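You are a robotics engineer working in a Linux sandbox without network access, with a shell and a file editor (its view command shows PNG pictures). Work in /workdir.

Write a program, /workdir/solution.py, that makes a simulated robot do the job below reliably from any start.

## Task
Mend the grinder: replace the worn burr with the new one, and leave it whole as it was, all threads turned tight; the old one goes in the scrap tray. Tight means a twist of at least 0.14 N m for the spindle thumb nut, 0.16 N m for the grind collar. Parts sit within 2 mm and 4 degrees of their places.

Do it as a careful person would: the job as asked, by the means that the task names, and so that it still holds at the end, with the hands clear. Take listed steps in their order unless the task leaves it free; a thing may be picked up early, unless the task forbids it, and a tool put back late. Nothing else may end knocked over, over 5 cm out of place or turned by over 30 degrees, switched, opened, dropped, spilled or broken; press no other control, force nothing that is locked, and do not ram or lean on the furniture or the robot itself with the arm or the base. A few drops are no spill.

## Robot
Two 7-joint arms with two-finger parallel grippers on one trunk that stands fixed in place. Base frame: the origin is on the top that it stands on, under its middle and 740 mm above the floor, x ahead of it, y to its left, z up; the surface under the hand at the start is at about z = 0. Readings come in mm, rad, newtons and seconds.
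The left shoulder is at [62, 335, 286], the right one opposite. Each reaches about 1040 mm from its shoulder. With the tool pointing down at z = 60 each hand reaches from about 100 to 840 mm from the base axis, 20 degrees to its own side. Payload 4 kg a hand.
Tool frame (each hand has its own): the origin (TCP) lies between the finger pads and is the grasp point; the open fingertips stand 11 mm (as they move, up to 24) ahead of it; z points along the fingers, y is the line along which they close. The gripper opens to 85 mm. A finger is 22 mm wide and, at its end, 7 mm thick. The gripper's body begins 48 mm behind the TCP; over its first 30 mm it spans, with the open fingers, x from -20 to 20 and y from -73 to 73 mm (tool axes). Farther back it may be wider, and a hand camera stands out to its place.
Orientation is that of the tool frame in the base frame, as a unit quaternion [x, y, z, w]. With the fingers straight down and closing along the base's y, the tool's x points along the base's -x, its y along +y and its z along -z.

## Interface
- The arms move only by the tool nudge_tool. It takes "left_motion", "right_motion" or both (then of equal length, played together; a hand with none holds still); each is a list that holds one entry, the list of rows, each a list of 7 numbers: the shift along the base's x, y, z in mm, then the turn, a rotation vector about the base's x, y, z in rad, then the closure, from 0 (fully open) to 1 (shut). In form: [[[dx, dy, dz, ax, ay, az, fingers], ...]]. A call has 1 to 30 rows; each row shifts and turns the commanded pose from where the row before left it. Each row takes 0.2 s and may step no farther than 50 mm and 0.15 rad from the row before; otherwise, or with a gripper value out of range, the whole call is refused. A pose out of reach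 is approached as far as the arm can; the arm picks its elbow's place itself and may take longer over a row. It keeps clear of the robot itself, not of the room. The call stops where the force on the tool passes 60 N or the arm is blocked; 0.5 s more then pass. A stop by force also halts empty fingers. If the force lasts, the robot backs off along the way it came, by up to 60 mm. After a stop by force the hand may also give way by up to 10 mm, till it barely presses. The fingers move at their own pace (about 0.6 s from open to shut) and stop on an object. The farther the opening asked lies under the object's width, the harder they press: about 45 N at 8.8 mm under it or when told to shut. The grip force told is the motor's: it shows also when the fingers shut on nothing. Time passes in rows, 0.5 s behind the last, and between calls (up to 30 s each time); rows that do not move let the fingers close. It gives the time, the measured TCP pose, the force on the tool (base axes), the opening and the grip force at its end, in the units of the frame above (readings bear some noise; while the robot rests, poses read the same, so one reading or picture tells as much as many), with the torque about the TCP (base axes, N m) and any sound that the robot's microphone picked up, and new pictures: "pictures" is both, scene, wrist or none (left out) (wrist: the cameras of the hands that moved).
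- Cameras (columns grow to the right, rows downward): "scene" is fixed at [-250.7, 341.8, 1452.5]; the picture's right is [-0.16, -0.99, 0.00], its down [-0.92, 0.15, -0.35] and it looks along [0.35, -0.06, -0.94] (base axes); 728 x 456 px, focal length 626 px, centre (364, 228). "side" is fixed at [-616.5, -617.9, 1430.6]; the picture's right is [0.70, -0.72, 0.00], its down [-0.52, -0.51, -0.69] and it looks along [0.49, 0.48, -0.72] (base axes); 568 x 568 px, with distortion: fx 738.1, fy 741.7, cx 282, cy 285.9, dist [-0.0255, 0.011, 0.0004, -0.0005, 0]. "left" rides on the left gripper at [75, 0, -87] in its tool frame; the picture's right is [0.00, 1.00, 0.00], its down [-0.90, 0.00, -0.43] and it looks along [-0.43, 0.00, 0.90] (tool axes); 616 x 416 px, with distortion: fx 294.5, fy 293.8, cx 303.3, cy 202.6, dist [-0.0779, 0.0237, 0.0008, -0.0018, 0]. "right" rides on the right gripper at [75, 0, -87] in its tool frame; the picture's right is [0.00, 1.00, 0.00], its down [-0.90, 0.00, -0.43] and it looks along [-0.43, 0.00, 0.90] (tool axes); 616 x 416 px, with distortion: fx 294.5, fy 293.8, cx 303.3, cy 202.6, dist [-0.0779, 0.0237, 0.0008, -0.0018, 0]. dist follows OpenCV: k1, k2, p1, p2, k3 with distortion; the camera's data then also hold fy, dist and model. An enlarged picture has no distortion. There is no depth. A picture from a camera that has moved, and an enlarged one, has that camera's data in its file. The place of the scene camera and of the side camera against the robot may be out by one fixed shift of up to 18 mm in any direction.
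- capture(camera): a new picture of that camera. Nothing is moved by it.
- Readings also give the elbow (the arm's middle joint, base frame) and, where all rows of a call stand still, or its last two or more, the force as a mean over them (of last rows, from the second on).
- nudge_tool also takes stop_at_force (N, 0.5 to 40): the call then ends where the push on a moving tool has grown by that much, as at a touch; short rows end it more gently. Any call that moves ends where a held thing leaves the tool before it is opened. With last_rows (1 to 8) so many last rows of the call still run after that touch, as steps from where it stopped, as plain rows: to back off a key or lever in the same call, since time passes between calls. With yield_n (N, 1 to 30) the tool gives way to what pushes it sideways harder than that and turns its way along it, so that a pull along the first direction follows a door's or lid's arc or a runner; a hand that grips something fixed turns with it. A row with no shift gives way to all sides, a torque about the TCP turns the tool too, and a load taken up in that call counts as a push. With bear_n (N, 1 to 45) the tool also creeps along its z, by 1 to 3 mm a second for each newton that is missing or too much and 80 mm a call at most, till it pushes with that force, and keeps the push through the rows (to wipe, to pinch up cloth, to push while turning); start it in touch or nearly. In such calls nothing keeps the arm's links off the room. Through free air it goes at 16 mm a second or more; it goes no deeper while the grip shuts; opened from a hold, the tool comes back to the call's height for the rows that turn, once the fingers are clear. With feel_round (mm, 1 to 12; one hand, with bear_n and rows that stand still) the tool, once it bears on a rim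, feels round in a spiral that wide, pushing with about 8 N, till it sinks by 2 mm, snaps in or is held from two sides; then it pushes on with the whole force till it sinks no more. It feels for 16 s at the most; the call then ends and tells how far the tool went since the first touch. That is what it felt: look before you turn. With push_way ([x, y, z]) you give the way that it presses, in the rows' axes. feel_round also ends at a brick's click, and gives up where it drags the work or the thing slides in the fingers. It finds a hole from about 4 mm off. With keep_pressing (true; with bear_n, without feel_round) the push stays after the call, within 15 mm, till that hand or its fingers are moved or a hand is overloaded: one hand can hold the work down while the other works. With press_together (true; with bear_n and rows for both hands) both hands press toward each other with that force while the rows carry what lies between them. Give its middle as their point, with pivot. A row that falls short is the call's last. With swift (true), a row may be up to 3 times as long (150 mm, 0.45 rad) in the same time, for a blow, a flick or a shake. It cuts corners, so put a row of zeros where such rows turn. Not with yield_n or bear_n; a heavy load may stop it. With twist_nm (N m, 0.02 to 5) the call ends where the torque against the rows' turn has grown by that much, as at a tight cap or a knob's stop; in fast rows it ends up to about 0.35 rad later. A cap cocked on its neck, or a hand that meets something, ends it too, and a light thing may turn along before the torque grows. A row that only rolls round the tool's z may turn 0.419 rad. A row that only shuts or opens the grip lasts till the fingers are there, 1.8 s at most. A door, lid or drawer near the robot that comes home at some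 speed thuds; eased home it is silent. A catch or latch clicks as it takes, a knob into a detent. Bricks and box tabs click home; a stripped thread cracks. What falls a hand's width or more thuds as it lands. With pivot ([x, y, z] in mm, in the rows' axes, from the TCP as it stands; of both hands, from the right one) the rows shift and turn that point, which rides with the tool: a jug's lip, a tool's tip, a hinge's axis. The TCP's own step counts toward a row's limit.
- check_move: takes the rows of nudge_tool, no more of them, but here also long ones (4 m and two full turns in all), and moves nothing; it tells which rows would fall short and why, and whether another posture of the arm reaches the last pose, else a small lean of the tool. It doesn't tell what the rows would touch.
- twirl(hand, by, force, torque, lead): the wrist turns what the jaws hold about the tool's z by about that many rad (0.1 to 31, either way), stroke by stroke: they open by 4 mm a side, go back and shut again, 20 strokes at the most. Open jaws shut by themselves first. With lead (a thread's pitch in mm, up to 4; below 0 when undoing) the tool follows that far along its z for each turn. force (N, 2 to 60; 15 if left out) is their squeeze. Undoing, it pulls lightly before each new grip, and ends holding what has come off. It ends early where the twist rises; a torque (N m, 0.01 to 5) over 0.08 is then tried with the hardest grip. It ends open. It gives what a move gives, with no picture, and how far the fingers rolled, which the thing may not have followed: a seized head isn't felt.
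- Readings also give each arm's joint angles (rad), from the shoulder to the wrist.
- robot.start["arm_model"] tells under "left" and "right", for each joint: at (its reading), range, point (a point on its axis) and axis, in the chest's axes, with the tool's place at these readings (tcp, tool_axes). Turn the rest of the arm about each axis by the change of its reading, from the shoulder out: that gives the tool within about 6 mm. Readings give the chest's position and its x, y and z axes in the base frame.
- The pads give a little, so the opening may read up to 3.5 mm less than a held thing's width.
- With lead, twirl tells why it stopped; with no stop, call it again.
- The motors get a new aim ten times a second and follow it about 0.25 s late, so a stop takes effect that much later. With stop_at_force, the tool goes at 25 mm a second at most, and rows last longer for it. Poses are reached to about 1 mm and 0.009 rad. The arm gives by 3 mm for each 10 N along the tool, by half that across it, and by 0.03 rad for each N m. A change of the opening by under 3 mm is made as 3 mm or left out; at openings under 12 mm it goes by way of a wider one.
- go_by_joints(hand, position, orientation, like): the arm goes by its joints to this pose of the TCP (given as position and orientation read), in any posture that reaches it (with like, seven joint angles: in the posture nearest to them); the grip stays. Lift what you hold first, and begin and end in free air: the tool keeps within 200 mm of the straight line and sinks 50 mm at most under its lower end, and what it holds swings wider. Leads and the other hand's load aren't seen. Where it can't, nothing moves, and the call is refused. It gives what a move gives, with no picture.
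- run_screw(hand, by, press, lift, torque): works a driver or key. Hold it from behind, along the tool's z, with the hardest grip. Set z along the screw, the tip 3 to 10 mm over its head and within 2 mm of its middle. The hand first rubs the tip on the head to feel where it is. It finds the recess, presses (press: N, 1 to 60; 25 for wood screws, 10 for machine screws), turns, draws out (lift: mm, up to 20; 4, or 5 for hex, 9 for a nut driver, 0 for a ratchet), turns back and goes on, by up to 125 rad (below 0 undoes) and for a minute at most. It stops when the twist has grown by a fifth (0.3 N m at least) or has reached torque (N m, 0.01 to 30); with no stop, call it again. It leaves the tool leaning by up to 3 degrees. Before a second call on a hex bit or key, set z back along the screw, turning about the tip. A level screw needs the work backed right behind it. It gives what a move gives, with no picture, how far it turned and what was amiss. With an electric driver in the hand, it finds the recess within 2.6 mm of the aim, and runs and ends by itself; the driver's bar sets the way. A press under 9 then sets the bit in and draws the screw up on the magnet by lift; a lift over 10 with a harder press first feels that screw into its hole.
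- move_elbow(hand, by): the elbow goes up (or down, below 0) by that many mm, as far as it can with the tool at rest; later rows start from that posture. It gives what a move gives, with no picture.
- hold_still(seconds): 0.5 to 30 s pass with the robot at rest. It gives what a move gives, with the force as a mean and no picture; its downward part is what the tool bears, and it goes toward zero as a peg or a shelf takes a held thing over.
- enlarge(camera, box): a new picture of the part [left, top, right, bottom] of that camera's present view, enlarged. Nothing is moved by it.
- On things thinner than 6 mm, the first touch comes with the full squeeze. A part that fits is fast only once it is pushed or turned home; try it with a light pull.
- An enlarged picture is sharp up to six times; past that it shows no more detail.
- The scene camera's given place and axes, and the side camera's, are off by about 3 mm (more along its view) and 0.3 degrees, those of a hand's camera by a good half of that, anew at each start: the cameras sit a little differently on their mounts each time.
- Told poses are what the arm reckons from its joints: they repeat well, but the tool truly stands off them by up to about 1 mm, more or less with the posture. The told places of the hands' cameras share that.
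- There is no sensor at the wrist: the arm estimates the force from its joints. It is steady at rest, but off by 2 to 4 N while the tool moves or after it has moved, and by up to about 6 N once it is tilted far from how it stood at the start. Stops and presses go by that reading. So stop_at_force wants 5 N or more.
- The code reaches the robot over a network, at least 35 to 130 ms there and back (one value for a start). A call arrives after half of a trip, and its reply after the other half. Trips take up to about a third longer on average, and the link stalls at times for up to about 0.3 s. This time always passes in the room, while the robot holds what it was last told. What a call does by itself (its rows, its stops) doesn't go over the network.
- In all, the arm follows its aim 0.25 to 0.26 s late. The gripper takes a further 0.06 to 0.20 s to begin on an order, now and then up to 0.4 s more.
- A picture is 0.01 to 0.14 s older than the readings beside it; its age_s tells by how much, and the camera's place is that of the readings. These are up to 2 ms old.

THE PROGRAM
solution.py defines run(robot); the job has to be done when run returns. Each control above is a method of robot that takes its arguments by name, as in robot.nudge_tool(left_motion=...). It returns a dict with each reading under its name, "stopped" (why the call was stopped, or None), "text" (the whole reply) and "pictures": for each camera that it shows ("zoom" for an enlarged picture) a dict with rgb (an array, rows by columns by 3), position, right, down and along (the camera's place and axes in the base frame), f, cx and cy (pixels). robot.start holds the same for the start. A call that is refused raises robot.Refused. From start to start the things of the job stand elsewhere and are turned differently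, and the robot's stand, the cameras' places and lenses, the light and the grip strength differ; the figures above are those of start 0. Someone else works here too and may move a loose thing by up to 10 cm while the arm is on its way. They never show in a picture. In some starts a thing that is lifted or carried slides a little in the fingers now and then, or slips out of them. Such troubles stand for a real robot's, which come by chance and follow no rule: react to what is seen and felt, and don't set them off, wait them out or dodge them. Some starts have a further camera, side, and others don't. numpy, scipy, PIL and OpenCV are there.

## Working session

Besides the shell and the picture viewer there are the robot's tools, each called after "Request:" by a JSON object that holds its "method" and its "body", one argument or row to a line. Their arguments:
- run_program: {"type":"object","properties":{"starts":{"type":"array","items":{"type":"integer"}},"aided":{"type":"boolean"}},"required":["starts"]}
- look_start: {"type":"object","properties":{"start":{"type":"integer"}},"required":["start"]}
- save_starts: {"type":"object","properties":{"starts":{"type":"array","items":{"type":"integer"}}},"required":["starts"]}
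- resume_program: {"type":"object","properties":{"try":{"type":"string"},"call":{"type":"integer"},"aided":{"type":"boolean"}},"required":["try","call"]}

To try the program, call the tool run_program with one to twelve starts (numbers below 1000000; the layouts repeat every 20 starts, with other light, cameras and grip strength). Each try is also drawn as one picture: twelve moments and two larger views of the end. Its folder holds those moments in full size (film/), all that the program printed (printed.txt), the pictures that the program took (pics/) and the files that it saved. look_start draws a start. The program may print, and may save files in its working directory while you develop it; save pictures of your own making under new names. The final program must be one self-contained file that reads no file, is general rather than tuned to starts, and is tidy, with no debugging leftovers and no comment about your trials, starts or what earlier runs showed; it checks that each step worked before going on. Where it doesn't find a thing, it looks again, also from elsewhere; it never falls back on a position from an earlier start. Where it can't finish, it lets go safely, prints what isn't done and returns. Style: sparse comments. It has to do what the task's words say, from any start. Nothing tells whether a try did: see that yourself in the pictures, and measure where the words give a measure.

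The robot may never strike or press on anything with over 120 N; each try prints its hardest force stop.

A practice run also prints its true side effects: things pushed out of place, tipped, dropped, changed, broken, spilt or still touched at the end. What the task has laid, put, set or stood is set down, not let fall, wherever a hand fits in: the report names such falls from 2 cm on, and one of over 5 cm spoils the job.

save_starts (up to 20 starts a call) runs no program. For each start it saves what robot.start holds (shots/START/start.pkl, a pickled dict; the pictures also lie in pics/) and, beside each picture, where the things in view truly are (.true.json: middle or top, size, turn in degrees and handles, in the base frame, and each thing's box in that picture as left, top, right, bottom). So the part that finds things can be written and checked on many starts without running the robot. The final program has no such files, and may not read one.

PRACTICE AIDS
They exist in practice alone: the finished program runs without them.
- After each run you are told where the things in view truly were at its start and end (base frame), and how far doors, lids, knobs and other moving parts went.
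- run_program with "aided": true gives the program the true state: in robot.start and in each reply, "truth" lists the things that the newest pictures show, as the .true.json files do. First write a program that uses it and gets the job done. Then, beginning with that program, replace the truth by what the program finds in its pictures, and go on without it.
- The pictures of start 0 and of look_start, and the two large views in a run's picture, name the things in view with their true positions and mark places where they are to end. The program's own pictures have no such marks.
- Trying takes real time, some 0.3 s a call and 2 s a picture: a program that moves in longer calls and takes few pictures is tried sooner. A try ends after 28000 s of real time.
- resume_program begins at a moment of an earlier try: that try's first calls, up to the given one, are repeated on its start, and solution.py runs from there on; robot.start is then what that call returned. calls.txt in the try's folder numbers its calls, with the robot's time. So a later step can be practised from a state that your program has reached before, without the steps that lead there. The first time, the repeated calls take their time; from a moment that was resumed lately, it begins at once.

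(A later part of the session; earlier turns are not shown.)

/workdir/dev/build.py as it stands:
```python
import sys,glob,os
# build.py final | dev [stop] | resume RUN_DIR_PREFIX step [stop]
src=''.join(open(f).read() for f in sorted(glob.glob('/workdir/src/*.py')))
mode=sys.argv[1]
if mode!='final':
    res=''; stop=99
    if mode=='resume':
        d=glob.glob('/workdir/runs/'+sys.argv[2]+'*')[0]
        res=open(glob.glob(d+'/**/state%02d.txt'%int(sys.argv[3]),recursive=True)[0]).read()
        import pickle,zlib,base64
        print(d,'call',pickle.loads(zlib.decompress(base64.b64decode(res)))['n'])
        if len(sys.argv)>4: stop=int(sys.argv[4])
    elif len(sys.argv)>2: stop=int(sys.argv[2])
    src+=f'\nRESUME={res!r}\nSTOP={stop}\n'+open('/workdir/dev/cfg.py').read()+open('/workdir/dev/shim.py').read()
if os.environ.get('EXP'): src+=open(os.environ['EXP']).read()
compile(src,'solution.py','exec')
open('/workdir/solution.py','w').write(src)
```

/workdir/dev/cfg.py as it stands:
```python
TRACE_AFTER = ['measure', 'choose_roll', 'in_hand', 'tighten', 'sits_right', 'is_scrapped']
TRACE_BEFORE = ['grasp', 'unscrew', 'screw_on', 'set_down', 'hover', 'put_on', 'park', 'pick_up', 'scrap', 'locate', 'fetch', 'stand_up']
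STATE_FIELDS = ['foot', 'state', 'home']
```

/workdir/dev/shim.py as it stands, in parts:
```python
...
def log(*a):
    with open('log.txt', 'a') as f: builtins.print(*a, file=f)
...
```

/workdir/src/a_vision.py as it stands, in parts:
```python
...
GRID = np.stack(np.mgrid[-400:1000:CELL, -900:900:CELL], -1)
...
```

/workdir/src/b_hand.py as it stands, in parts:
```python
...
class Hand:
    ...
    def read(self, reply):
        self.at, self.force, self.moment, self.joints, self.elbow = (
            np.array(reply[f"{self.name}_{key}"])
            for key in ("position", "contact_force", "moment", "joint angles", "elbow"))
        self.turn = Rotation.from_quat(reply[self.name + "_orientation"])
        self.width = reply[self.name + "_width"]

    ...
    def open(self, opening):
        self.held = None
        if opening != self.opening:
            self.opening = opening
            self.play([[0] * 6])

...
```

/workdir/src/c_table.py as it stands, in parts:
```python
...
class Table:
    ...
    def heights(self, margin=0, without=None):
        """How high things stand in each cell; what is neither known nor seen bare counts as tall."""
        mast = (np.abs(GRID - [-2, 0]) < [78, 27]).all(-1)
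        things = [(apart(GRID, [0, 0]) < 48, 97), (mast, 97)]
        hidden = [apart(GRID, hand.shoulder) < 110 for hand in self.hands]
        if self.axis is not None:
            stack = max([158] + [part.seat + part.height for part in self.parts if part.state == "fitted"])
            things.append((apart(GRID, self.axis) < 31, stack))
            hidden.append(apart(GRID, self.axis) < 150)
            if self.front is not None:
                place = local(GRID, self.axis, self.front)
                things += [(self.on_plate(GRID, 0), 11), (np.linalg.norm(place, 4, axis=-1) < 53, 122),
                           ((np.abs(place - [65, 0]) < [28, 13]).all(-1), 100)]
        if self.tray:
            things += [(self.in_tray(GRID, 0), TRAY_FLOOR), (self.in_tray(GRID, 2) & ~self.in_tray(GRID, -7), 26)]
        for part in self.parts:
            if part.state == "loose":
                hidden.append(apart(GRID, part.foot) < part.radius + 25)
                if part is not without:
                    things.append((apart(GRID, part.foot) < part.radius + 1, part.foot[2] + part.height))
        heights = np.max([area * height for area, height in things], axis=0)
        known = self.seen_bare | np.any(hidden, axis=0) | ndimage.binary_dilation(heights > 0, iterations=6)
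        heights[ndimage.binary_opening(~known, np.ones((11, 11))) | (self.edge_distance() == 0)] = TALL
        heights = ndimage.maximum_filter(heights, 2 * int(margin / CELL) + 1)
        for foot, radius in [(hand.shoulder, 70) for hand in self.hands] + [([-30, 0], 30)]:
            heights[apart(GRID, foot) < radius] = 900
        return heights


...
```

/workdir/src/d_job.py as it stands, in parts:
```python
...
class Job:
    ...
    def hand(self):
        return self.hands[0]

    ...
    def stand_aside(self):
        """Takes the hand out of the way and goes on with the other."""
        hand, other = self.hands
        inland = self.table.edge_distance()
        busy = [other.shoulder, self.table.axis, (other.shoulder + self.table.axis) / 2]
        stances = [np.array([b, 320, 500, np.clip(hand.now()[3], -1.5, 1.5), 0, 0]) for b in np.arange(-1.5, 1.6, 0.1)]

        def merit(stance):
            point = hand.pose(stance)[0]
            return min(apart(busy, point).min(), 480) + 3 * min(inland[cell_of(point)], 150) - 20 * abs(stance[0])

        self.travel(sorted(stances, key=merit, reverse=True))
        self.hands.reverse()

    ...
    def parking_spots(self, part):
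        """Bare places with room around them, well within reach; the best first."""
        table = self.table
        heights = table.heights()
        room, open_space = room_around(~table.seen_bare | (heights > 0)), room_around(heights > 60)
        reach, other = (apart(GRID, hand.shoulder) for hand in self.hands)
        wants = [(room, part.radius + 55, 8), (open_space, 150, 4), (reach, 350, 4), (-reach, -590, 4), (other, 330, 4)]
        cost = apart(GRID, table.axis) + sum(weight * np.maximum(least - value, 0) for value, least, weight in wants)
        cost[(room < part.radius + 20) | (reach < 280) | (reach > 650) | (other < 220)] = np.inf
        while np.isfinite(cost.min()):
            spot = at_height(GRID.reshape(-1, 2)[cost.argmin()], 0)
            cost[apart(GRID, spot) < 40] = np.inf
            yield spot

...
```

View /workdir/v/m.png

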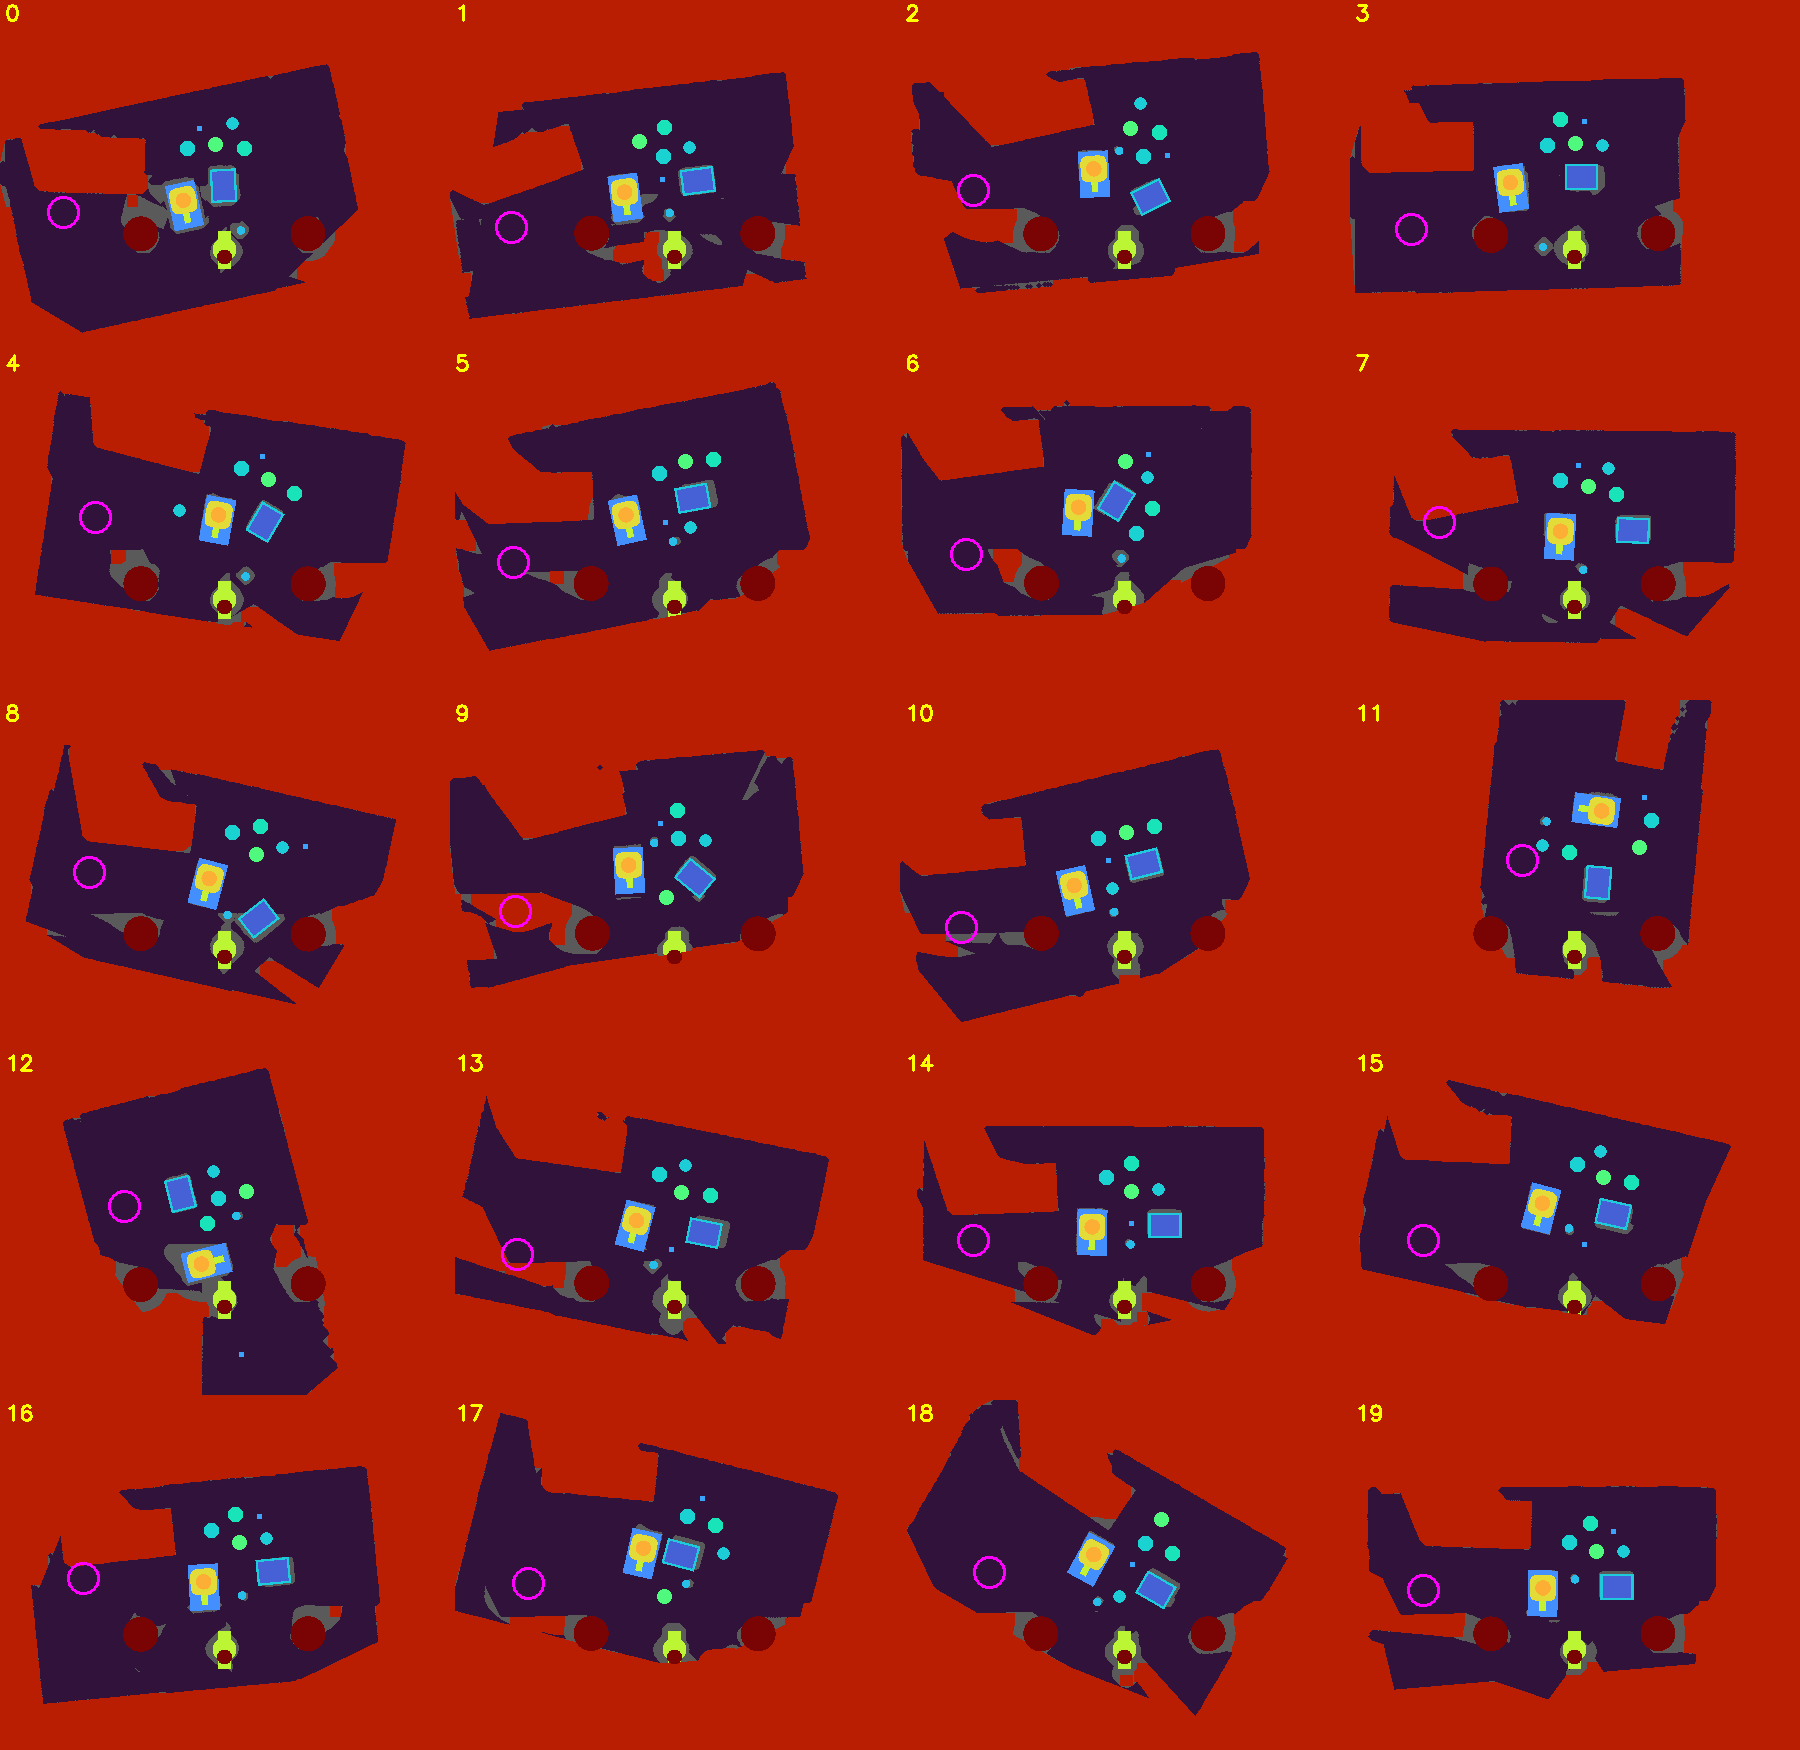

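```bash
cd /workdir && python3 - <<'E'
p='src/c_table.py'
s=open(p).read()
s=s.replace('''        for foot, radius in [(hand.shoulder, 70) for hand in self.hands] + [([-30, 0], 30)]:
''','''        pole, idle_hand = ([-30, 0], 30), (self.hands[1].at, 85)
        for foot, radius in [pole, idle_hand] + [(hand.shoulder, 70) for hand in self.hands]:
''')
open(p,'w').write(s)
p='src/d_job.py'
s=open(p).read()
s=s.replace("| (other < 220)] = np.inf","| (other < 220) | (GRID[..., 0] < 50)] = np.inf")
s=s.replace('''(other.shoulder + self.table.axis) / 2]
''','''(other.shoulder + self.table.axis) / 2]
        busy += [part.foot[:2] for part in self.parts if part.state == "loose"]
''')
open(p,'w').write(s)
E
python3 dev/t_map.py | sed -n '1p;12,13p'; python3 dev/build.py dev
```

```text
0 right [148.   643.14 500.  ] [0.0, 0.0, 0.0, 0.0, 0.0] burr roll -2.79 -2.17 yaw -77.0 -78.0 4.5
11 right [117.39  19.06 500.  ] [0.0, 0.0, 0.0, 0.0, 0.0] burr roll 0.0 0.0 yaw 173.0 175.0 4.0
12 right [373.22 398.97 500.  ] [0.0, 0.0, 0.0, 0.0, 0.0] burr roll 0.0 0.0 yaw 14.0 15.0 3.8
```

Request:
{"method": "run_program", "body": {
  "starts": [40,41,42,43,45,46,47,48,49,51,52,53],
  "aided": true
}}

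```text
start 40: the program ran to its end; ended at 856 s after 590 calls; force stops 0; side effects: none; picture: runs/021_start40/film.png
truly, at the start (base frame, mm): new burr middle [86.0, -58.0, 11.0], turned 42.0 degrees; amber bean hopper middle [212.0, 174.0, 179.0], turned -78.0 degrees; timber hopper lid middle [212.0, 174.0, 215.0], turned -78.0 degrees; grind collar middle [212.0, 174.0, 139.0], turned -78.0 degrees; decaf scrap top [268.0, 15.0, 4.0], turned 2.0 degrees; grinder leaflet middle [352.0, 534.0, 133.0], turned -91.0 degrees; scrap tray middle [268.0, 15.0, 13.0], turned 2.0 degrees; decaf grinder body middle [190.0, 170.0, 79.0], turned -78.0 degrees
truly, at the end (base frame, mm): new burr middle [212.0, 175.0, 137.0], turned 108.0 degrees; amber bean hopper middle [212.0, 173.0, 179.0], turned -77.0 degrees; timber hopper lid middle [212.0, 172.0, 215.0], turned -82.0 degrees; grind collar middle [212.0, 174.0, 139.0], turned -161.0 degrees; worn burr middle [273.0, 14.0, 15.0], turned -93.0 degrees; decaf scrap top [268.0, 15.0, 4.0], turned 2.0 degrees; decaf grinder body middle [190.0, 169.0, 79.0], turned -78.0 degrees; scrap tray middle [268.0, 15.0, 13.0], turned 2.0 degrees
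Setback: the ring slid in the fingers
Setback: the collar slid in the fingers
The grinder is mended.

start 41: the program ran to its end; ended at 869 s after 650 calls; force stops 0; side effects: none; picture: runs/021_start41/film.png
truly, at the start (base frame, mm): new burr middle [150.0, 27.0, 11.0], turned 151.0 degrees; amber bean hopper middle [234.0, 204.0, 179.0], turned -83.0 degrees; timber hopper lid middle [234.0, 204.0, 215.0], turned -83.0 degrees; grind collar middle [234.0, 204.0, 139.0], turned -83.0 degrees; decaf scrap top [278.0, -83.0, 4.0], turned -83.0 degrees; decaf grinder body middle [212.0, 201.0, 79.0], turned -83.0 degrees; grinder leaflet middle [343.0, 594.0, 133.0], turned -71.0 degrees
truly, at the end (base frame, mm): new burr middle [234.0, 204.0, 137.0], turned 164.0 degrees; amber bean hopper middle [235.0, 204.0, 179.0], turned -68.0 degrees; timber hopper lid middle [234.0, 205.0, 215.0], turned -81.0 degrees; grind collar middle [234.0, 204.0, 139.0], turned -166.0 degrees; worn burr middle [284.0, -85.0, 15.0], turned -125.0 degrees; decaf scrap top [278.0, -83.0, 4.0], turned -83.0 degrees; decaf grinder body middle [212.0, 201.0, 79.0], turned -83.0 degrees; scrap tray middle [278.0, -83.0, 13.0], turned -83.0 degrees
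The grinder is mended.

start 42: the program ran to its end; ended at 810 s after 552 calls; force stops 0; side effects: none; picture: runs/021_start42/film.png
truly, at the start (base frame, mm): new burr middle [400.0, 22.0, 11.0], turned 121.0 degrees; amber bean hopper middle [328.0, 124.0, 179.0], turned -85.0 degrees; timber hopper lid middle [328.0, 124.0, 215.0], turned -85.0 degrees; grind collar middle [328.0, 124.0, 139.0], turned -85.0 degrees; decaf scrap top [218.0, -102.0, 4.0], turned -65.0 degrees; decaf grinder body middle [306.0, 122.0, 79.0], turned -85.0 degrees; scrap tray middle [218.0, -102.0, 13.0], turned -65.0 degrees
truly, at the end (base frame, mm): new burr middle [329.0, 125.0, 137.0], turned 174.0 degrees; amber bean hopper middle [329.0, 126.0, 179.0], turned -88.0 degrees; timber hopper lid middle [329.0, 126.0, 215.0], turned -85.0 degrees; grind collar middle [329.0, 125.0, 139.0], turned 165.0 degrees; worn burr middle [212.0, -107.0, 15.0], turned -106.0 degrees; decaf scrap top [218.0, -102.0, 4.0], turned -65.0 degrees; decaf grinder body middle [306.0, 123.0, 79.0], turned -84.0 degrees; scrap tray middle [218.0, -102.0, 13.0], turned -65.0 degrees; grinder leaflet middle [548.0, 340.0, 133.0], turned -77.0 degrees
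Setback: the hopper does not go on
The grinder is mended.

start 43: the program ran to its end; ended at 784 s after 520 calls; force stops 0; side effects: none; picture: runs/021_start43/film.png
truly, at the start (base frame, mm): new burr middle [6.0, 111.0, 11.0], turned 68.0 degrees; amber bean hopper middle [267.0, 247.0, 179.0], turned -88.0 degrees; timber hopper lid middle [267.0, 247.0, 215.0], turned -88.0 degrees; grind collar middle [267.0, 247.0, 139.0], turned -88.0 degrees; decaf scrap top [286.0, -43.0, 4.0], turned -88.0 degrees; grinder leaflet middle [408.0, 607.0, 133.0], turned -88.0 degrees; decaf grinder body middle [244.0, 246.0, 79.0], turned -88.0 degrees; scrap tray middle [286.0, -43.0, 13.0], turned -88.0 degrees
truly, at the end (base frame, mm): new burr middle [267.0, 246.0, 137.0], turned 0.0 degrees; amber bean hopper middle [267.0, 246.0, 179.0], turned -89.0 degrees; timber hopper lid middle [268.0, 247.0, 215.0], turned -88.0 degrees; grind collar middle [267.0, 247.0, 139.0], turned -170.0 degrees; worn burr middle [284.0, -48.0, 15.0], turned -124.0 degrees; decaf scrap top [286.0, -43.0, 4.0], turned -88.0 degrees; decaf grinder body middle [244.0, 246.0, 79.0], turned -88.0 degrees; scrap tray middle [286.0, -43.0, 13.0], turned -88.0 degrees
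The grinder is mended.

start 45: the program ran to its end; ended at 781 s after 512 calls; force stops 0; side effects: none; picture: runs/021_start45/film.png
truly, at the start (base frame, mm): new burr middle [233.0, -6.0, 11.0], turned 176.0 degrees; amber bean hopper middle [341.0, 191.0, 179.0], turned -79.0 degrees; timber hopper lid middle [341.0, 191.0, 215.0], turned -79.0 degrees; grind collar middle [341.0, 191.0, 139.0], turned -79.0 degrees; decaf scrap top [407.0, -92.0, 4.0], turned -79.0 degrees; decaf grinder body middle [319.0, 187.0, 79.0], turned -79.0 degrees
truly, at the end (base frame, mm): new burr middle [341.0, 191.0, 137.0], turned 123.0 degrees; amber bean hopper middle [342.0, 192.0, 179.0], turned -63.0 degrees; timber hopper lid middle [341.0, 191.0, 215.0], turned -81.0 degrees; grind collar middle [341.0, 191.0, 139.0], turned -161.0 degrees; worn burr middle [404.0, -96.0, 15.0], turned -105.0 degrees; decaf scrap top [407.0, -92.0, 4.0], turned -79.0 degrees; decaf grinder body middle [319.0, 187.0, 79.0], turned -79.0 degrees; scrap tray middle [407.0, -92.0, 13.0], turned -79.0 degrees; grinder leaflet middle [404.0, 534.0, 133.0], turned -88.0 degrees
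The grinder is mended.

start 46: the program ran to its end; ended at 748 s after 515 calls; force stops 0; side effects: none; picture: runs/021_start46/film.png
truly, at the start (base frame, mm): new burr middle [163.0, 18.0, 11.0], turned 31.0 degrees; amber bean hopper middle [372.0, 185.0, 179.0], turned -90.0 degrees; timber hopper lid middle [372.0, 185.0, 215.0], turned -90.0 degrees; grind collar middle [372.0, 185.0, 139.0], turned -90.0 degrees; decaf scrap top [393.0, 30.0, 4.0], turned -31.0 degrees; scrap tray middle [393.0, 30.0, 13.0], turned -31.0 degrees
truly, at the end (base frame, mm): new burr middle [372.0, 186.0, 137.0], turned -7.0 degrees; amber bean hopper middle [372.0, 185.0, 179.0], turned -90.0 degrees; timber hopper lid middle [371.0, 185.0, 215.0], turned -90.0 degrees; grind collar middle [372.0, 185.0, 139.0], turned -173.0 degrees; worn burr middle [392.0, 37.0, 15.0], turned -101.0 degrees; decaf scrap top [393.0, 30.0, 4.0], turned -31.0 degrees; decaf grinder body middle [349.0, 185.0, 79.0], turned -90.0 degrees; scrap tray middle [393.0, 30.0, 13.0], turned -31.0 degrees
The grinder is mended.

start 47: the program ran to its end; ended at 967 s after 716 calls; force stops 0; side effects: none; picture: runs/021_start47/film.png
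truly, at the start (base frame, mm): new burr middle [120.0, -21.0, 11.0], turned 128.0 degrees; amber bean hopper middle [275.0, 60.0, 179.0], turned -91.0 degrees; timber hopper lid middle [275.0, 60.0, 215.0], turned -91.0 degrees; grind collar middle [275.0, 60.0, 139.0], turned -91.0 degrees; decaf scrap top [281.0, -230.0, 4.0], turned -91.0 degrees; decaf grinder body middle [253.0, 61.0, 79.0], turned -91.0 degrees; grinder leaflet middle [442.0, 448.0, 133.0], turned -79.0 degrees; scrap tray middle [281.0, -230.0, 13.0], turned -91.0 degrees
truly, at the end (base frame, mm): new burr middle [275.0, 61.0, 137.0], turned 124.0 degrees; amber bean hopper middle [275.0, 61.0, 179.0], turned -89.0 degrees; timber hopper lid middle [273.0, 61.0, 215.0], turned -90.0 degrees; grind collar middle [275.0, 61.0, 139.0], turned -173.0 degrees; worn burr middle [297.0, -216.0, 15.0], turned -144.0 degrees; decaf scrap top [281.0, -230.0, 4.0], turned -91.0 degrees; decaf grinder body middle [252.0, 61.0, 79.0], turned -91.0 degrees; scrap tray middle [281.0, -230.0, 13.0], turned -91.0 degrees; grinder leaflet middle [442.0, 448.0, 133.0], turned -79.0 degrees
Setback: the ring slid in the fingers
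Setback: the ring slid in the fingers
Setback: the ring slid in the fingers
Setback: the ring slid in the fingers
Setback: the collar slid in the fingers
Setback: the collar slid in the fingers
Setback: the hopper slid in the fingers
The grinder is mended.

start 48: the program ran to its end; ended at 513 s after 262 calls; force stops 0; side effects: none; picture: runs/021_start48/film.png
truly, at the start (base frame, mm): new burr middle [126.0, -1.0, 11.0], turned -83.0 degrees; amber bean hopper middle [282.0, 66.0, 179.0], turned -103.0 degrees; timber hopper lid middle [282.0, 66.0, 215.0], turned -103.0 degrees; grind collar middle [282.0, 66.0, 139.0], turned -103.0 degrees; decaf scrap top [109.0, -130.0, 4.0], turned 128.0 degrees; decaf grinder body middle [260.0, 71.0, 79.0], turned -103.0 degrees; grinder leaflet middle [505.0, 332.0, 133.0], turned -97.0 degrees
truly, at the end (base frame, mm): new burr middle [126.0, -1.0, 11.0], turned -83.0 degrees; outer burr ring middle [404.0, -228.0, 14.0], turned -147.0 degrees; amber bean hopper middle [355.0, -132.0, 28.0], turned -130.0 degrees; timber hopper lid middle [468.0, -23.0, 14.0], turned -126.0 degrees; spindle thumb nut middle [415.0, -79.0, 8.0], turned -135.0 degrees; grind collar middle [467.0, -136.0, 18.0], turned 139.0 degrees; worn burr middle [412.0, -324.0, 11.0], turned -162.0 degrees; decaf scrap top [109.0, -130.0, 4.0], turned 128.0 degrees
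Setback: the scrap tray is out of reach
Setback: the scrap tray is out of reach
Setback: the scrap tray is out of reach
Setback: the scrap tray is out of reach
Setback: the scrap tray is out of reach
Setback: the scrap tray is out of reach
Not done: take off the worn burr, fit the new burr, fit the nut, fit the ring, fit the col

start 49: the program ran to its end; ended at 802 s after 519 calls; force stops 0; side effects: none; picture: runs/021_start49/film.png
truly, at the start (base frame, mm): new burr middle [433.0, 79.0, 11.0], turned -116.0 degrees; amber bean hopper middle [347.0, 181.0, 179.0], turned -84.0 degrees; timber hopper lid middle [347.0, 181.0, 215.0], turned -84.0 degrees; grind collar middle [347.0, 181.0, 139.0], turned -84.0 degrees; decaf scrap top [298.0, -85.0, 4.0], turned -129.0 degrees; scrap tray middle [298.0, -85.0, 13.0], turned -129.0 degrees; decaf grinder body middle [325.0, 179.0, 79.0], turned -84.0 degrees
truly, at the end (base frame, mm): new burr middle [347.0, 181.0, 137.0], turned 148.0 degrees; amber bean hopper middle [347.0, 182.0, 179.0], turned -85.0 degrees; timber hopper lid middle [347.0, 182.0, 215.0], turned -84.0 degrees; grind collar middle [347.0, 181.0, 139.0], turned -168.0 degrees; worn burr middle [295.0, -83.0, 15.0], turned -169.0 degrees; decaf scrap top [298.0, -85.0, 4.0], turned -129.0 degrees; decaf grinder body middle [325.0, 179.0, 79.0], turned -84.0 degrees; scrap tray middle [298.0, -85.0, 13.0], turned -129.0 degrees; grinder leaflet middle [580.0, 414.0, 133.0], turned -76.0 degrees
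The grinder is mended.

start 51: the program ran to its end; ended at 553 s after 498 calls; force stops 0; side effects: decaf burr worn was dropped, not set down; picture: runs/021_start51/film.png
truly, at the start (base frame, mm): new burr middle [509.0, 121.0, 11.0], turned -140.0 degrees; amber bean hopper middle [550.0, -103.0, 179.0], turned 175.0 degrees; timber hopper lid middle [550.0, -103.0, 215.0], turned 175.0 degrees; grind collar middle [550.0, -103.0, 139.0], turned 175.0 degrees; decaf scrap top [260.0, -86.0, 4.0], turned 175.0 degrees; decaf grinder body middle [552.0, -81.0, 79.0], turned 175.0 degrees; scrap tray middle [260.0, -86.0, 13.0], turned 175.0 degrees
truly, at the end (base frame, mm): new burr middle [509.0, 121.0, 11.0], turned -140.0 degrees; outer burr ring middle [408.0, 132.0, 14.0], turned -157.0 degrees; amber bean hopper middle [408.0, -260.0, 28.0], turned 162.0 degrees; timber hopper lid middle [527.0, -304.0, 14.0], turned 153.0 degrees; spindle thumb nut middle [372.0, -172.0, 8.0], turned 172.0 degrees; grind collar middle [381.0, 24.0, 18.0], turned 115.0 degrees; worn burr middle [387.0, -16.0, 16.0], turned -165.0 degrees; decaf scrap top [260.0, -86.0, 4.0], turned 175.0 degrees; decaf grinder body middle [552.0, -81.0, 79.0], turned 175.0 degrees; scrap tray middle [260.0, -86.0, 13.0], turned 175.0 degrees; grinder leaflet middle [938.0, -296.0, 133.0], turned 169.0 degrees
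Setback: the worn burr slipped out of the fingers
Setback: the worn burr can't be taken where it is
Setback: the worn burr can't be taken where it is
Setback: the worn burr can't be taken where it is
Setback: the worn burr can't be taken where it is
Setback: the worn burr can't be taken where it is
Not done: take off the worn burr, fit the new burr, fit the nut, fit the ring, fit the col

start 52: the program ran to its end; ended at 949 s after 685 calls; force stops 0; side effects: none; picture: runs/021_start52/film.png
truly, at the start (base frame, mm): new burr middle [337.0, -59.0, 11.0], turned 134.0 degrees; amber bean hopper middle [144.0, 83.0, 179.0], turned 15.0 degrees; timber hopper lid middle [144.0, 83.0, 215.0], turned 15.0 degrees; grind collar middle [144.0, 83.0, 139.0], turned 15.0 degrees; decaf scrap top [422.0, 167.0, 4.0], turned 15.0 degrees; decaf grinder body middle [150.0, 62.0, 79.0], turned 15.0 degrees; scrap tray middle [422.0, 167.0, 13.0], turned 15.0 degrees
truly, at the end (base frame, mm): new burr middle [144.0, 83.0, 137.0], turned 167.0 degrees; amber bean hopper middle [144.0, 84.0, 179.0], turned 36.0 degrees; timber hopper lid middle [144.0, 84.0, 215.0], turned 18.0 degrees; grind collar middle [144.0, 83.0, 139.0], turned -68.0 degrees; worn burr middle [416.0, 167.0, 15.0], turned 8.0 degrees; decaf scrap top [422.0, 167.0, 4.0], turned 15.0 degrees; decaf grinder body middle [149.0, 62.0, 79.0], turned 15.0 degrees; grinder leaflet middle [-199.0, 187.0, 133.0], turned 0.0 degrees; scrap tray middle [422.0, 167.0, 13.0], turned 15.0 degrees
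Setback: the ring slipped out of the fingers
Setback: the fingers missed the nut
The grinder is mended.

start 53: the program ran to its end; ended at 903 s after 690 calls; force stops 0; side effects: none; picture: runs/021_start53/film.png
truly, at the start (base frame, mm): new burr middle [144.0, 69.0, 11.0], turned 100.0 degrees; amber bean hopper middle [318.0, 146.0, 179.0], turned -102.0 degrees; timber hopper lid middle [318.0, 146.0, 215.0], turned -102.0 degrees; grind collar middle [318.0, 146.0, 139.0], turned -102.0 degrees; decaf scrap top [269.0, -140.0, 4.0], turned -102.0 degrees; scrap tray middle [269.0, -140.0, 13.0], turned -102.0 degrees; decaf grinder body middle [296.0, 150.0, 79.0], turned -102.0 degrees
truly, at the end (base frame, mm): new burr middle [318.0, 145.0, 137.0], turned 43.0 degrees; outer burr ring middle [318.0, 145.0, 137.0], turned -102.0 degrees; amber bean hopper middle [196.0, 20.0, 29.0], turned -110.0 degrees; timber hopper lid middle [504.0, 56.0, 14.0], turned -122.0 degrees; spindle thumb nut middle [318.0, 145.0, 156.0], turned -103.0 degrees; grind collar middle [318.0, 145.0, 139.0], turned 177.0 degrees; worn burr middle [273.0, -144.0, 15.0], turned -157.0 degrees; decaf scrap top [269.0, -140.0, 4.0], turned -102.0 degrees; decaf grinder body middle [296.0, 150.0, 79.0], turned -101.0 degrees; scrap tray middle [269.0, -140.0, 13.0], turned -102.0 degrees
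Setback: the collar slid in the fingers
Setback: the hopper does not sit right
Setback: the hopper slipped out of the fingers
Setback: the hopper slid in the fingers
Setback: the hopper can't be taken where it is
Setback: the hopper can't be taken where it is
Setback: the hopper can't be taken where it is
Not done: fit the hopper, fit the lid
```

```bash
cd /workdir; cat > dev/ctx.sh <<'E'
#!/bin/bash
# ctx.sh RUN pattern before after [nth]
f=$(ls /workdir/runs/$1*/log.txt | head -1); n=$(grep -n -- "$2" $f | sed -n "${5:-1}p" | cut -d: -f1)
sed -n "$((n-$3>1?n-$3:1)),$((n+$4))p" $f | grep -v "check every row is in reach" | sed "s/  */ /g; s/{'stop_at_force': /sf/; s/{'camera': 'right', 'box'.*//; s/ q7 [-0-9.]* el [-0-9]*//; s/(right hand): the force on the tool changed.*/touch/" | cut -c1-${W:-190}
E
chmod +x dev/ctx.sh; echo == 51; dev/ctx.sh 021_start51 slipped 22 32; echo == 52; dev/ctx.sh 021_start52 slipped 16 22;  dev/ctx.sh 021_start52 "missed the nut" 12 16
```

```text
== 51
 #231 t344.5 r n1 d[0. 0. 0.] a0.00 o46 -> [371.9, -171.9, 55.2] w 46.4 g 0.1 F [-0.2, -1.5, -0.8] Mz -0.21 
 #233 t346.5 r n5 d[ 0. 0. 136.9] a-0.00 o46 -> [372.1, -172.2, 192.3] w 46.4 g 0.0 F [-0.3, 0.5, -0.4] Mz 0.03 
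 #234 t348.0 r n5 d[137.3 49.7 28. ] a-0.04 o46 -> [509.5, -122.3, 219.7] w 46.4 g 0.1 F [-2.1, 0.7, -0.3] Mz -0.01 
 #235 t348.0 enlarge 
 < find_face (worn burr [ 549.94 -102.94 148. ] 12) = ([ 549.58 -103.11 146.34] [0. 0. 1.] 1.00)
 < measure (worn burr [ 549.94 -102.94 126. ]) = ([ 549.85 -102.96 126. ] 124.34)
 > grasp (worn burr 0)
 #236 t349.3 r n3 d[40.5 19.3 0. ] a-0.00 o46 -> [550.3, -103.1, 219.4] w 46.4 g 0.2 F [-0.7, 0.1, -0.2] Mz -0.09 
 #237 t350.3 r n2 d[ -0.1 0. -41.9] a0.00 o46 -> [549.7, -103.1, 178.0] w 46.4 g 0.0 F [0.1, 0.0, -0.7] Mz -0.05 
 #238 t352.0 r n6 d[ 0. 0. -25.5] a0.00 o46 sf9} -> [549.7, -102.9, 152.2] w 46.4 g 0.1 F [1.9, 0.3, -1.1] Mz -0.08 
 #239 t352.9 r n1 d[0. 0. 0.] a0.00 o18 -> [549.7, -102.9, 152.4] w 32.0 g 43.8 F [1.6, 0.4, -0.6] Mz -0.09 
 #240 t353.9 r n2 d[0. 0. 7.9] a0.00 o18 sf40} -> [549.6, -103.0, 160.5] w 32.0 g 43.3 F [0.2, -1.0, -1.3] Mz -0.07 
 TRUTH worn burr [550.0, -103.0, 145.0] 0 175.0
 #241 t355.0 r n3 d[ 0. -0. 36.] a0.00 o18 -> [550.1, -102.7, 197.2] w 32.0 g 43.9 F [1.0, 0.6, -0.9] Mz -0.09 
 TRUTH worn burr [550.0, -103.0, 182.0] 0 175.0
 > scrap (worn burr)
 > hover ([255.98 -84.18])
 TRUTH worn burr [550.0, -103.0, 181.0] 0 175.0
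 #243 t357.2 r n12 d[-299.4 12. 85.8] a0.47 o18 -> [382.3, -68.9, 242.6] w 18.4 g 0.0 F [0.4, -0.1, -2.7] Mz -0.24 ['heard: thud', 'stopped in row 7 (right hand): the held thing left the too
 TRUTH worn burr [387.0, -16.0, 16.0] 90 -165.0
Setback: the worn burr slipped out of the fingers
 #244 t358.4 r n1 d[0. 0. 0.] a0.00 o32 -> [382.5, -68.9, 242.5] w 32.3 g 0.1 F [0.2, -0.7, -2.7] Mz -0.16 
 #245 t359.3 r n2 d[ 0. -0. 37.4] a-0.00 o32 -> [382.1, -69.3, 279.9] w 32.3 g 0.0 F [0.3, 0.5, -0.3] Mz -0.02 
 > locate (worn burr)
 #246 t360.6 r n1 d[0. 0. 0.] a0.00 o85 -> [382.2, -69.3, 279.6] w 85.1 g 0.1 F [0.3, 0.4, -0.3] Mz -0.03 
 > hover ([382.3 -68.9])
 #247 t361.5 r n1 d[-6.9 -5.4 2.3] a0.00 o85 -> [375.8, -74.0, 282.9] w 85.1 g 0.0 F [1.5, 0.0, 0.3] Mz -0.06 
 #248 t361.5 capture {'camera': 'right'}
 < hover ([382.3 -68.9]) = view
 #250 t363.9 r n6 d[ -22.1 30.4 -188.4] a0.09 o85 -> [352.7, -44.2, 94.0] w 85.1 g 0.2 F [-0.6, 1.2, -2.4] Mz -0.15 
 #251 t363.9 enlarge 
 < find_face (worn burr [385.18 -12.04 22. ] 22) = ([384.8 -14.29 24. ] [0. 0. 1.] 0.56)
 < measure (worn burr [385.18 -12.04 0. ]) = ([384.56 -14.59 0. ] 2.00)
 > pick_up (worn burr)
 #252 t365.2 r n1 d[0. 0. 0.] a0.00 o46 -> [352.7, -44.3, 94.1] w 46.4 g 0.0 F [-0.6, 1.1, -2.3] Mz -0.14 
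 < choose_roll (worn burr [384.56 -14.59 0. ]) = None
 #253 t366.2 r n1 d[-0.6 -2.4 0. ] a-0.00 o46 -> [352.8, -46.4, 93.9] w 46.4 g 0.0 F [0.0, 1.6, -1.4] Mz -0.1 
 #254 t366.2 enlarge 
 < find_face (worn burr [384.56 -14.59 22. ] 24) = ([384.96 -13.91 25.8 ] [0. 0. 1.] 0.58)
 < measure (worn burr [384.56 -14.59 0. ] [..]) = ([384.5 -14.43 0. ] 3.80)
 #255 t366.2 capture {'camera': 'right'}
 < choose_roll (worn burr [384.5 -14.43 0. ]) = None
 #256 t366.2 enlarge 
 < find_face (worn burr [384.5 -14.43 22. ] 24) = ([395.04 -18.62 13.67] [0. 0. 1.] 0.58)
 < measure (worn burr [384.5 -14.43 0. ] [..]) = ([395.47 -17.32 0. ] -8.33)
 #257 t366.2 capture {'camera': 'right'}
 < choose_roll (worn burr [395.47 -17.32 0. ]) = 1.24
 #260 t370.7 r n11 d[ 61.6 -11.9 0. ] a1.22 o46 -> [414.0, -58.1, 92.9] w 46.4 g 0.1 F [-0.4, 0.6, 0.3] Mz -0.05 
 #261 t370.7 enlarge 
 < find_face (worn burr [395.47 -17.32 22. ] 24) = ([385.53 -11.34 27.17] [0. 0. 1.] 0.64)
== 52
 #123 t179.2 r n4 d[ -0. -0. 117.1] a-0.00 o64 -> [451.3, -79.7, 193.1] w 63.8 g 0.1 F [-1.9, 1.7, -0.7] Mz 0.01 
 #124 t182.0 r n10 d[-316.5 119.7 28.8] a0.80 o64 -> [135.4, 39.6, 221.9] w 63.8 g 0.0 F [0.2, 2.5, 1.5] Mz 0.05 
 #125 t182.0 enlarge 
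 < find_face (ring [143.89 83.95 150. ] 12) = ([144.18 84.55 150.81] [0. 0. 1.] 1.00)
 < measure (ring [143.89 83.95 123. ]) = ([144.15 84.41 123. ] 123.81)
 > grasp (ring 0)
 #126 t183.5 r n3 d[ 8.8 44.7 0. ] a-0.00 o64 -> [144.2, 84.4, 222.0] w 63.8 g 0.0 F [0.1, -1.0, -0.3] Mz 0.02 
 #127 t184.5 r n2 d[ -0. 0. -42.] a-0.00 o64 -> [144.2, 83.8, 179.1] w 63.8 g 0.0 F [-1.1, 2.0, 1.5] Mz 0.23 
 #128 t186.3 r n6 d[ 0. 0. -25.9] a0.00 o64 sf9} -> [144.1, 84.3, 153.5] w 63.8 g 0.1 F [-0.3, 2.3, 0.3] Mz 0.12 
 #129 t187.6 r n1 d[0. 0. 0.] a0.00 o33 -> [143.9, 84.3, 153.6] w 46.7 g 37.0 F [-0.8, 3.2, 1.2] Mz 0.07 
 TRUTH ring [144.0, 83.0, 137.0] 0 15.0
 #130 t188.6 r n2 d[0. 0. 7.6] a0.00 o33 sf40} -> [144.2, 83.8, 160.8] w 46.7 g 37.1 F [-0.2, 1.9, -4.7] Mz 0.09 
 TRUTH ring [144.0, 83.0, 144.0] 0 15.0
 #131 t189.9 r n3 d[ 0. -0. 44.] a-0.00 o33 -> [144.5, 84.4, 206.4] w 32.7 g 0.2 F [-1.8, 3.0, -1.2] Mz 0.12 ['stopped in row 3 (right hand): the held thing left the tool; the commanded pose
 TRUTH ring [143.0, 84.0, 137.0] 0 15.0
Setback: the ring slipped out of the fingers
 #132 t190.9 r n1 d[0. 0. 0.] a0.00 o47 -> [144.5, 84.4, 206.1] w 46.7 g 0.1 F [-0.9, 3.8, -1.2] Mz 0.12 
 #133 t192.1 r n3 d[-0. -0. 59.7] a-0.00 o47 -> [144.4, 84.3, 266.6] w 47.1 g 0.0 F [-0.3, 1.9, -1.4] Mz -0.03 
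 > locate (ring)
 #134 t193.3 r n1 d[0. 0. 0.] a0.00 o85 -> [144.4, 84.3, 266.3] w 85.1 g 0.0 F [-0.7, 2.3, -0.9] Mz -0.03 
 #136 t194.9 r n3 d[ -9.1 -44.6 -44.2] a-0.00 o85 -> [135.6, 39.4, 221.4] w 84.7 g 0.2 F [-0.8, 2.9, 0.8] Mz 0.0 
 #137 t194.9 enlarge 
 < find_face (ring [143.89 83.95 150. ] 12) = ([143.71 84.88 150.65] [0. 0. 1.] 1.00)
 < measure (ring [143.89 83.95 123. ]) = ([143.68 84.77 123. ] 123.65)
 #138 t196.4 r n1 d[0. 0. 0.] a0.00 o64 -> [135.5, 39.5, 221.6] w 63.8 g 0.1 F [-0.7, 2.9, 0.7] Mz 0.01 
 #139 t196.4 enlarge 
 < find_face (ring [143.89 83.95 150. ] 12) = ([143.67 84.89 150.66] [0. 0. 1.] 1.00)
 < measure (ring [143.89 83.95 123. ]) = ([143.64 84.78 123. ] 123.66)
 > grasp (ring 0)
 #140 t198.0 r n3 d[ 8.3 45.1 0. ] a0.00 o64 -> [144.0, 85.4, 221.8] w 63.8 g 0.1 F [-0.5, 1.1, 1.5] Mz -0.11 
 #141 t199.1 r n2 d[ -0.1 -0.1 -41.9] a-0.00 o64 -> [143.8, 84.8, 180.0] w 63.8 g 0.0 F [-0.7, 1.8, -0.3] Mz -0.01 
 #142 t200.9 r n6 d[ 0. 0. -26.] a0.00 o64 sf9} -> [144.3, 84.8, 154.1] w 63.8 g 0.1 F [-0.4, 1.9, 4.5] Mz 0.26 
 #143 t202.2 r n1 d[0. 0. 0.] a0.00 o33 -> [144.3, 84.7, 154.0] w 46.7 g 36.3 F [-0.5, 1.4, 4.2] Mz 0.25 
 TRUTH ring [144.0, 84.0, 137.0] 0 15.0
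 #144 t203.4 r n3 d[0. 0. 8.] a0.00 o33 sf40} -> [144.3, 84.8, 162.4] w 46.7 g 36.8 F [-1.0, 3.0, -2.5] Mz 0.0 
 TRUTH ring [144.0, 84.0, 145.0] 0 15.0
 #145 t204.6 r n3 d[ 0. -0. 44.] a-0.00 o33 -> [143.9, 85.0, 207.3] w 46.7 g 36.7 F [-1.6, 1.2, -3.3] Mz -0.01 
 #303 t450.5 r n5 d[152.3 -14.6 -26.5] a-0.37 o34 -> [288.9, 25.6, 193.3] w 33.8 g 0.1 F [-1.0, 2.1, -0.9] Mz -0.01 
 #304 t451.9 r n4 d[ -0.1 0. -106.5] a0.00 o34 -> [288.1, 25.9, 86.8] w 33.8 g 0.1 F [-1.3, 1.9, 1.8] Mz -0.03 
 #305 t451.9 enlarge 
 < find_face (nut [311.8 63.8 15. ] 24) = ([311.93 64.26 14.4 ] [0. 0. 1.] 1.00)
 < measure (nut [311.8 63.8 0. ] (0.00)) = ([311.99 64.35 0. ] -0.60)
 > grasp (nut 0.00)
 #306 t453.4 r n3 d[24. 38.7 0. ] a0.00 o34 -> [312.2, 64.3, 86.8] w 33.8 g 0.0 F [-1.5, 0.3, -0.2] Mz 0.03 
 #307 t454.4 r n2 d[ -0. 0. -41.9] a0.00 o34 -> [311.9, 64.2, 44.6] w 33.8 g 0.0 F [-0.4, 1.8, 1.5] Mz 0.1 
 TRUTH nut [303.0, 145.0, 8.0] 0 -29.0
 #308 t455.8 r n4 d[ 0. 0. -17.9] a0.00 o34 sf9} -> [312.0, 64.0, 26.6] w 33.8 g 0.0 F [-0.9, 2.3, -0.4] Mz -0.02 
 TRUTH nut [302.0, 153.0, 8.0] 0 -29.0
 #309 t457.1 r n1 d[0. 0. 0.] a0.00 o6 -> [311.9, 63.9, 26.6] w 6.5 g 0.0 F [-0.9, 2.3, -0.2] Mz -0.02 
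Setback: the fingers missed the nut
 #310 t458.1 r n1 d[0. 0. 0.] a0.00 o20 -> [312.0, 63.9, 26.5] w 20.5 g 0.0 F [-0.9, 2.4, -0.2] Mz -0.03 
 #311 t459.3 r n3 d[ 0. 0. 59.5] a-0.00 o20 -> [312.2, 64.4, 86.9] w 20.5 g 0.0 F [-1.6, 2.6, -1.6] Mz 0.05 
 > pick_up (nut)
 #312 t460.4 r n1 d[0. 0. 0.] a0.00 o34 -> [311.6, 64.6, 86.9] w 34.6 g 0.1 F [-1.9, 2.6, -0.8] Mz 0.11 
 < choose_roll (nut [311.99 64.35 0. ]) = 0.00
 #315 t462.2 r n1 d[0. 0. 7.] a0.00 o34 -> [312.3, 64.2, 93.9] w 34.6 g 0.0 F [-1.7, 1.3, -1.9] Mz -0.07 
 #316 t463.4 r n3 d[-23.9 -38.1 -0.1] a0.00 o34 -> [288.2, 26.3, 93.4] w 34.6 g 0.0 F [0.3, 1.8, -0.1] Mz -0.02 
 #317 t464.2 r n1 d[-0. -0. -6.5] a0.00 o34 -> [288.0, 25.7, 86.8] w 34.6 g 0.2 F [1.0, 0.7, 1.1] Mz 0.06 
 #318 t464.2 enlarge 
 < find_face (nut [311.99 64.35 15. ] 24) = ([311.99 64.35 15. ] [0. 0. 1.] 0.00)
 < measure (nut [311.99 64.35 0. ] (0.00)) = None
 > locate (nut)
 #319 t465.8 r n1 d[0. 0. 0.] a0.00 o85 -> [288.0, 25.7, 87.1] w 85.1 g 0.1 F [1.0, 0.8, 1.1] Mz 0.07 
 > hover ([311.99 64.35])
```

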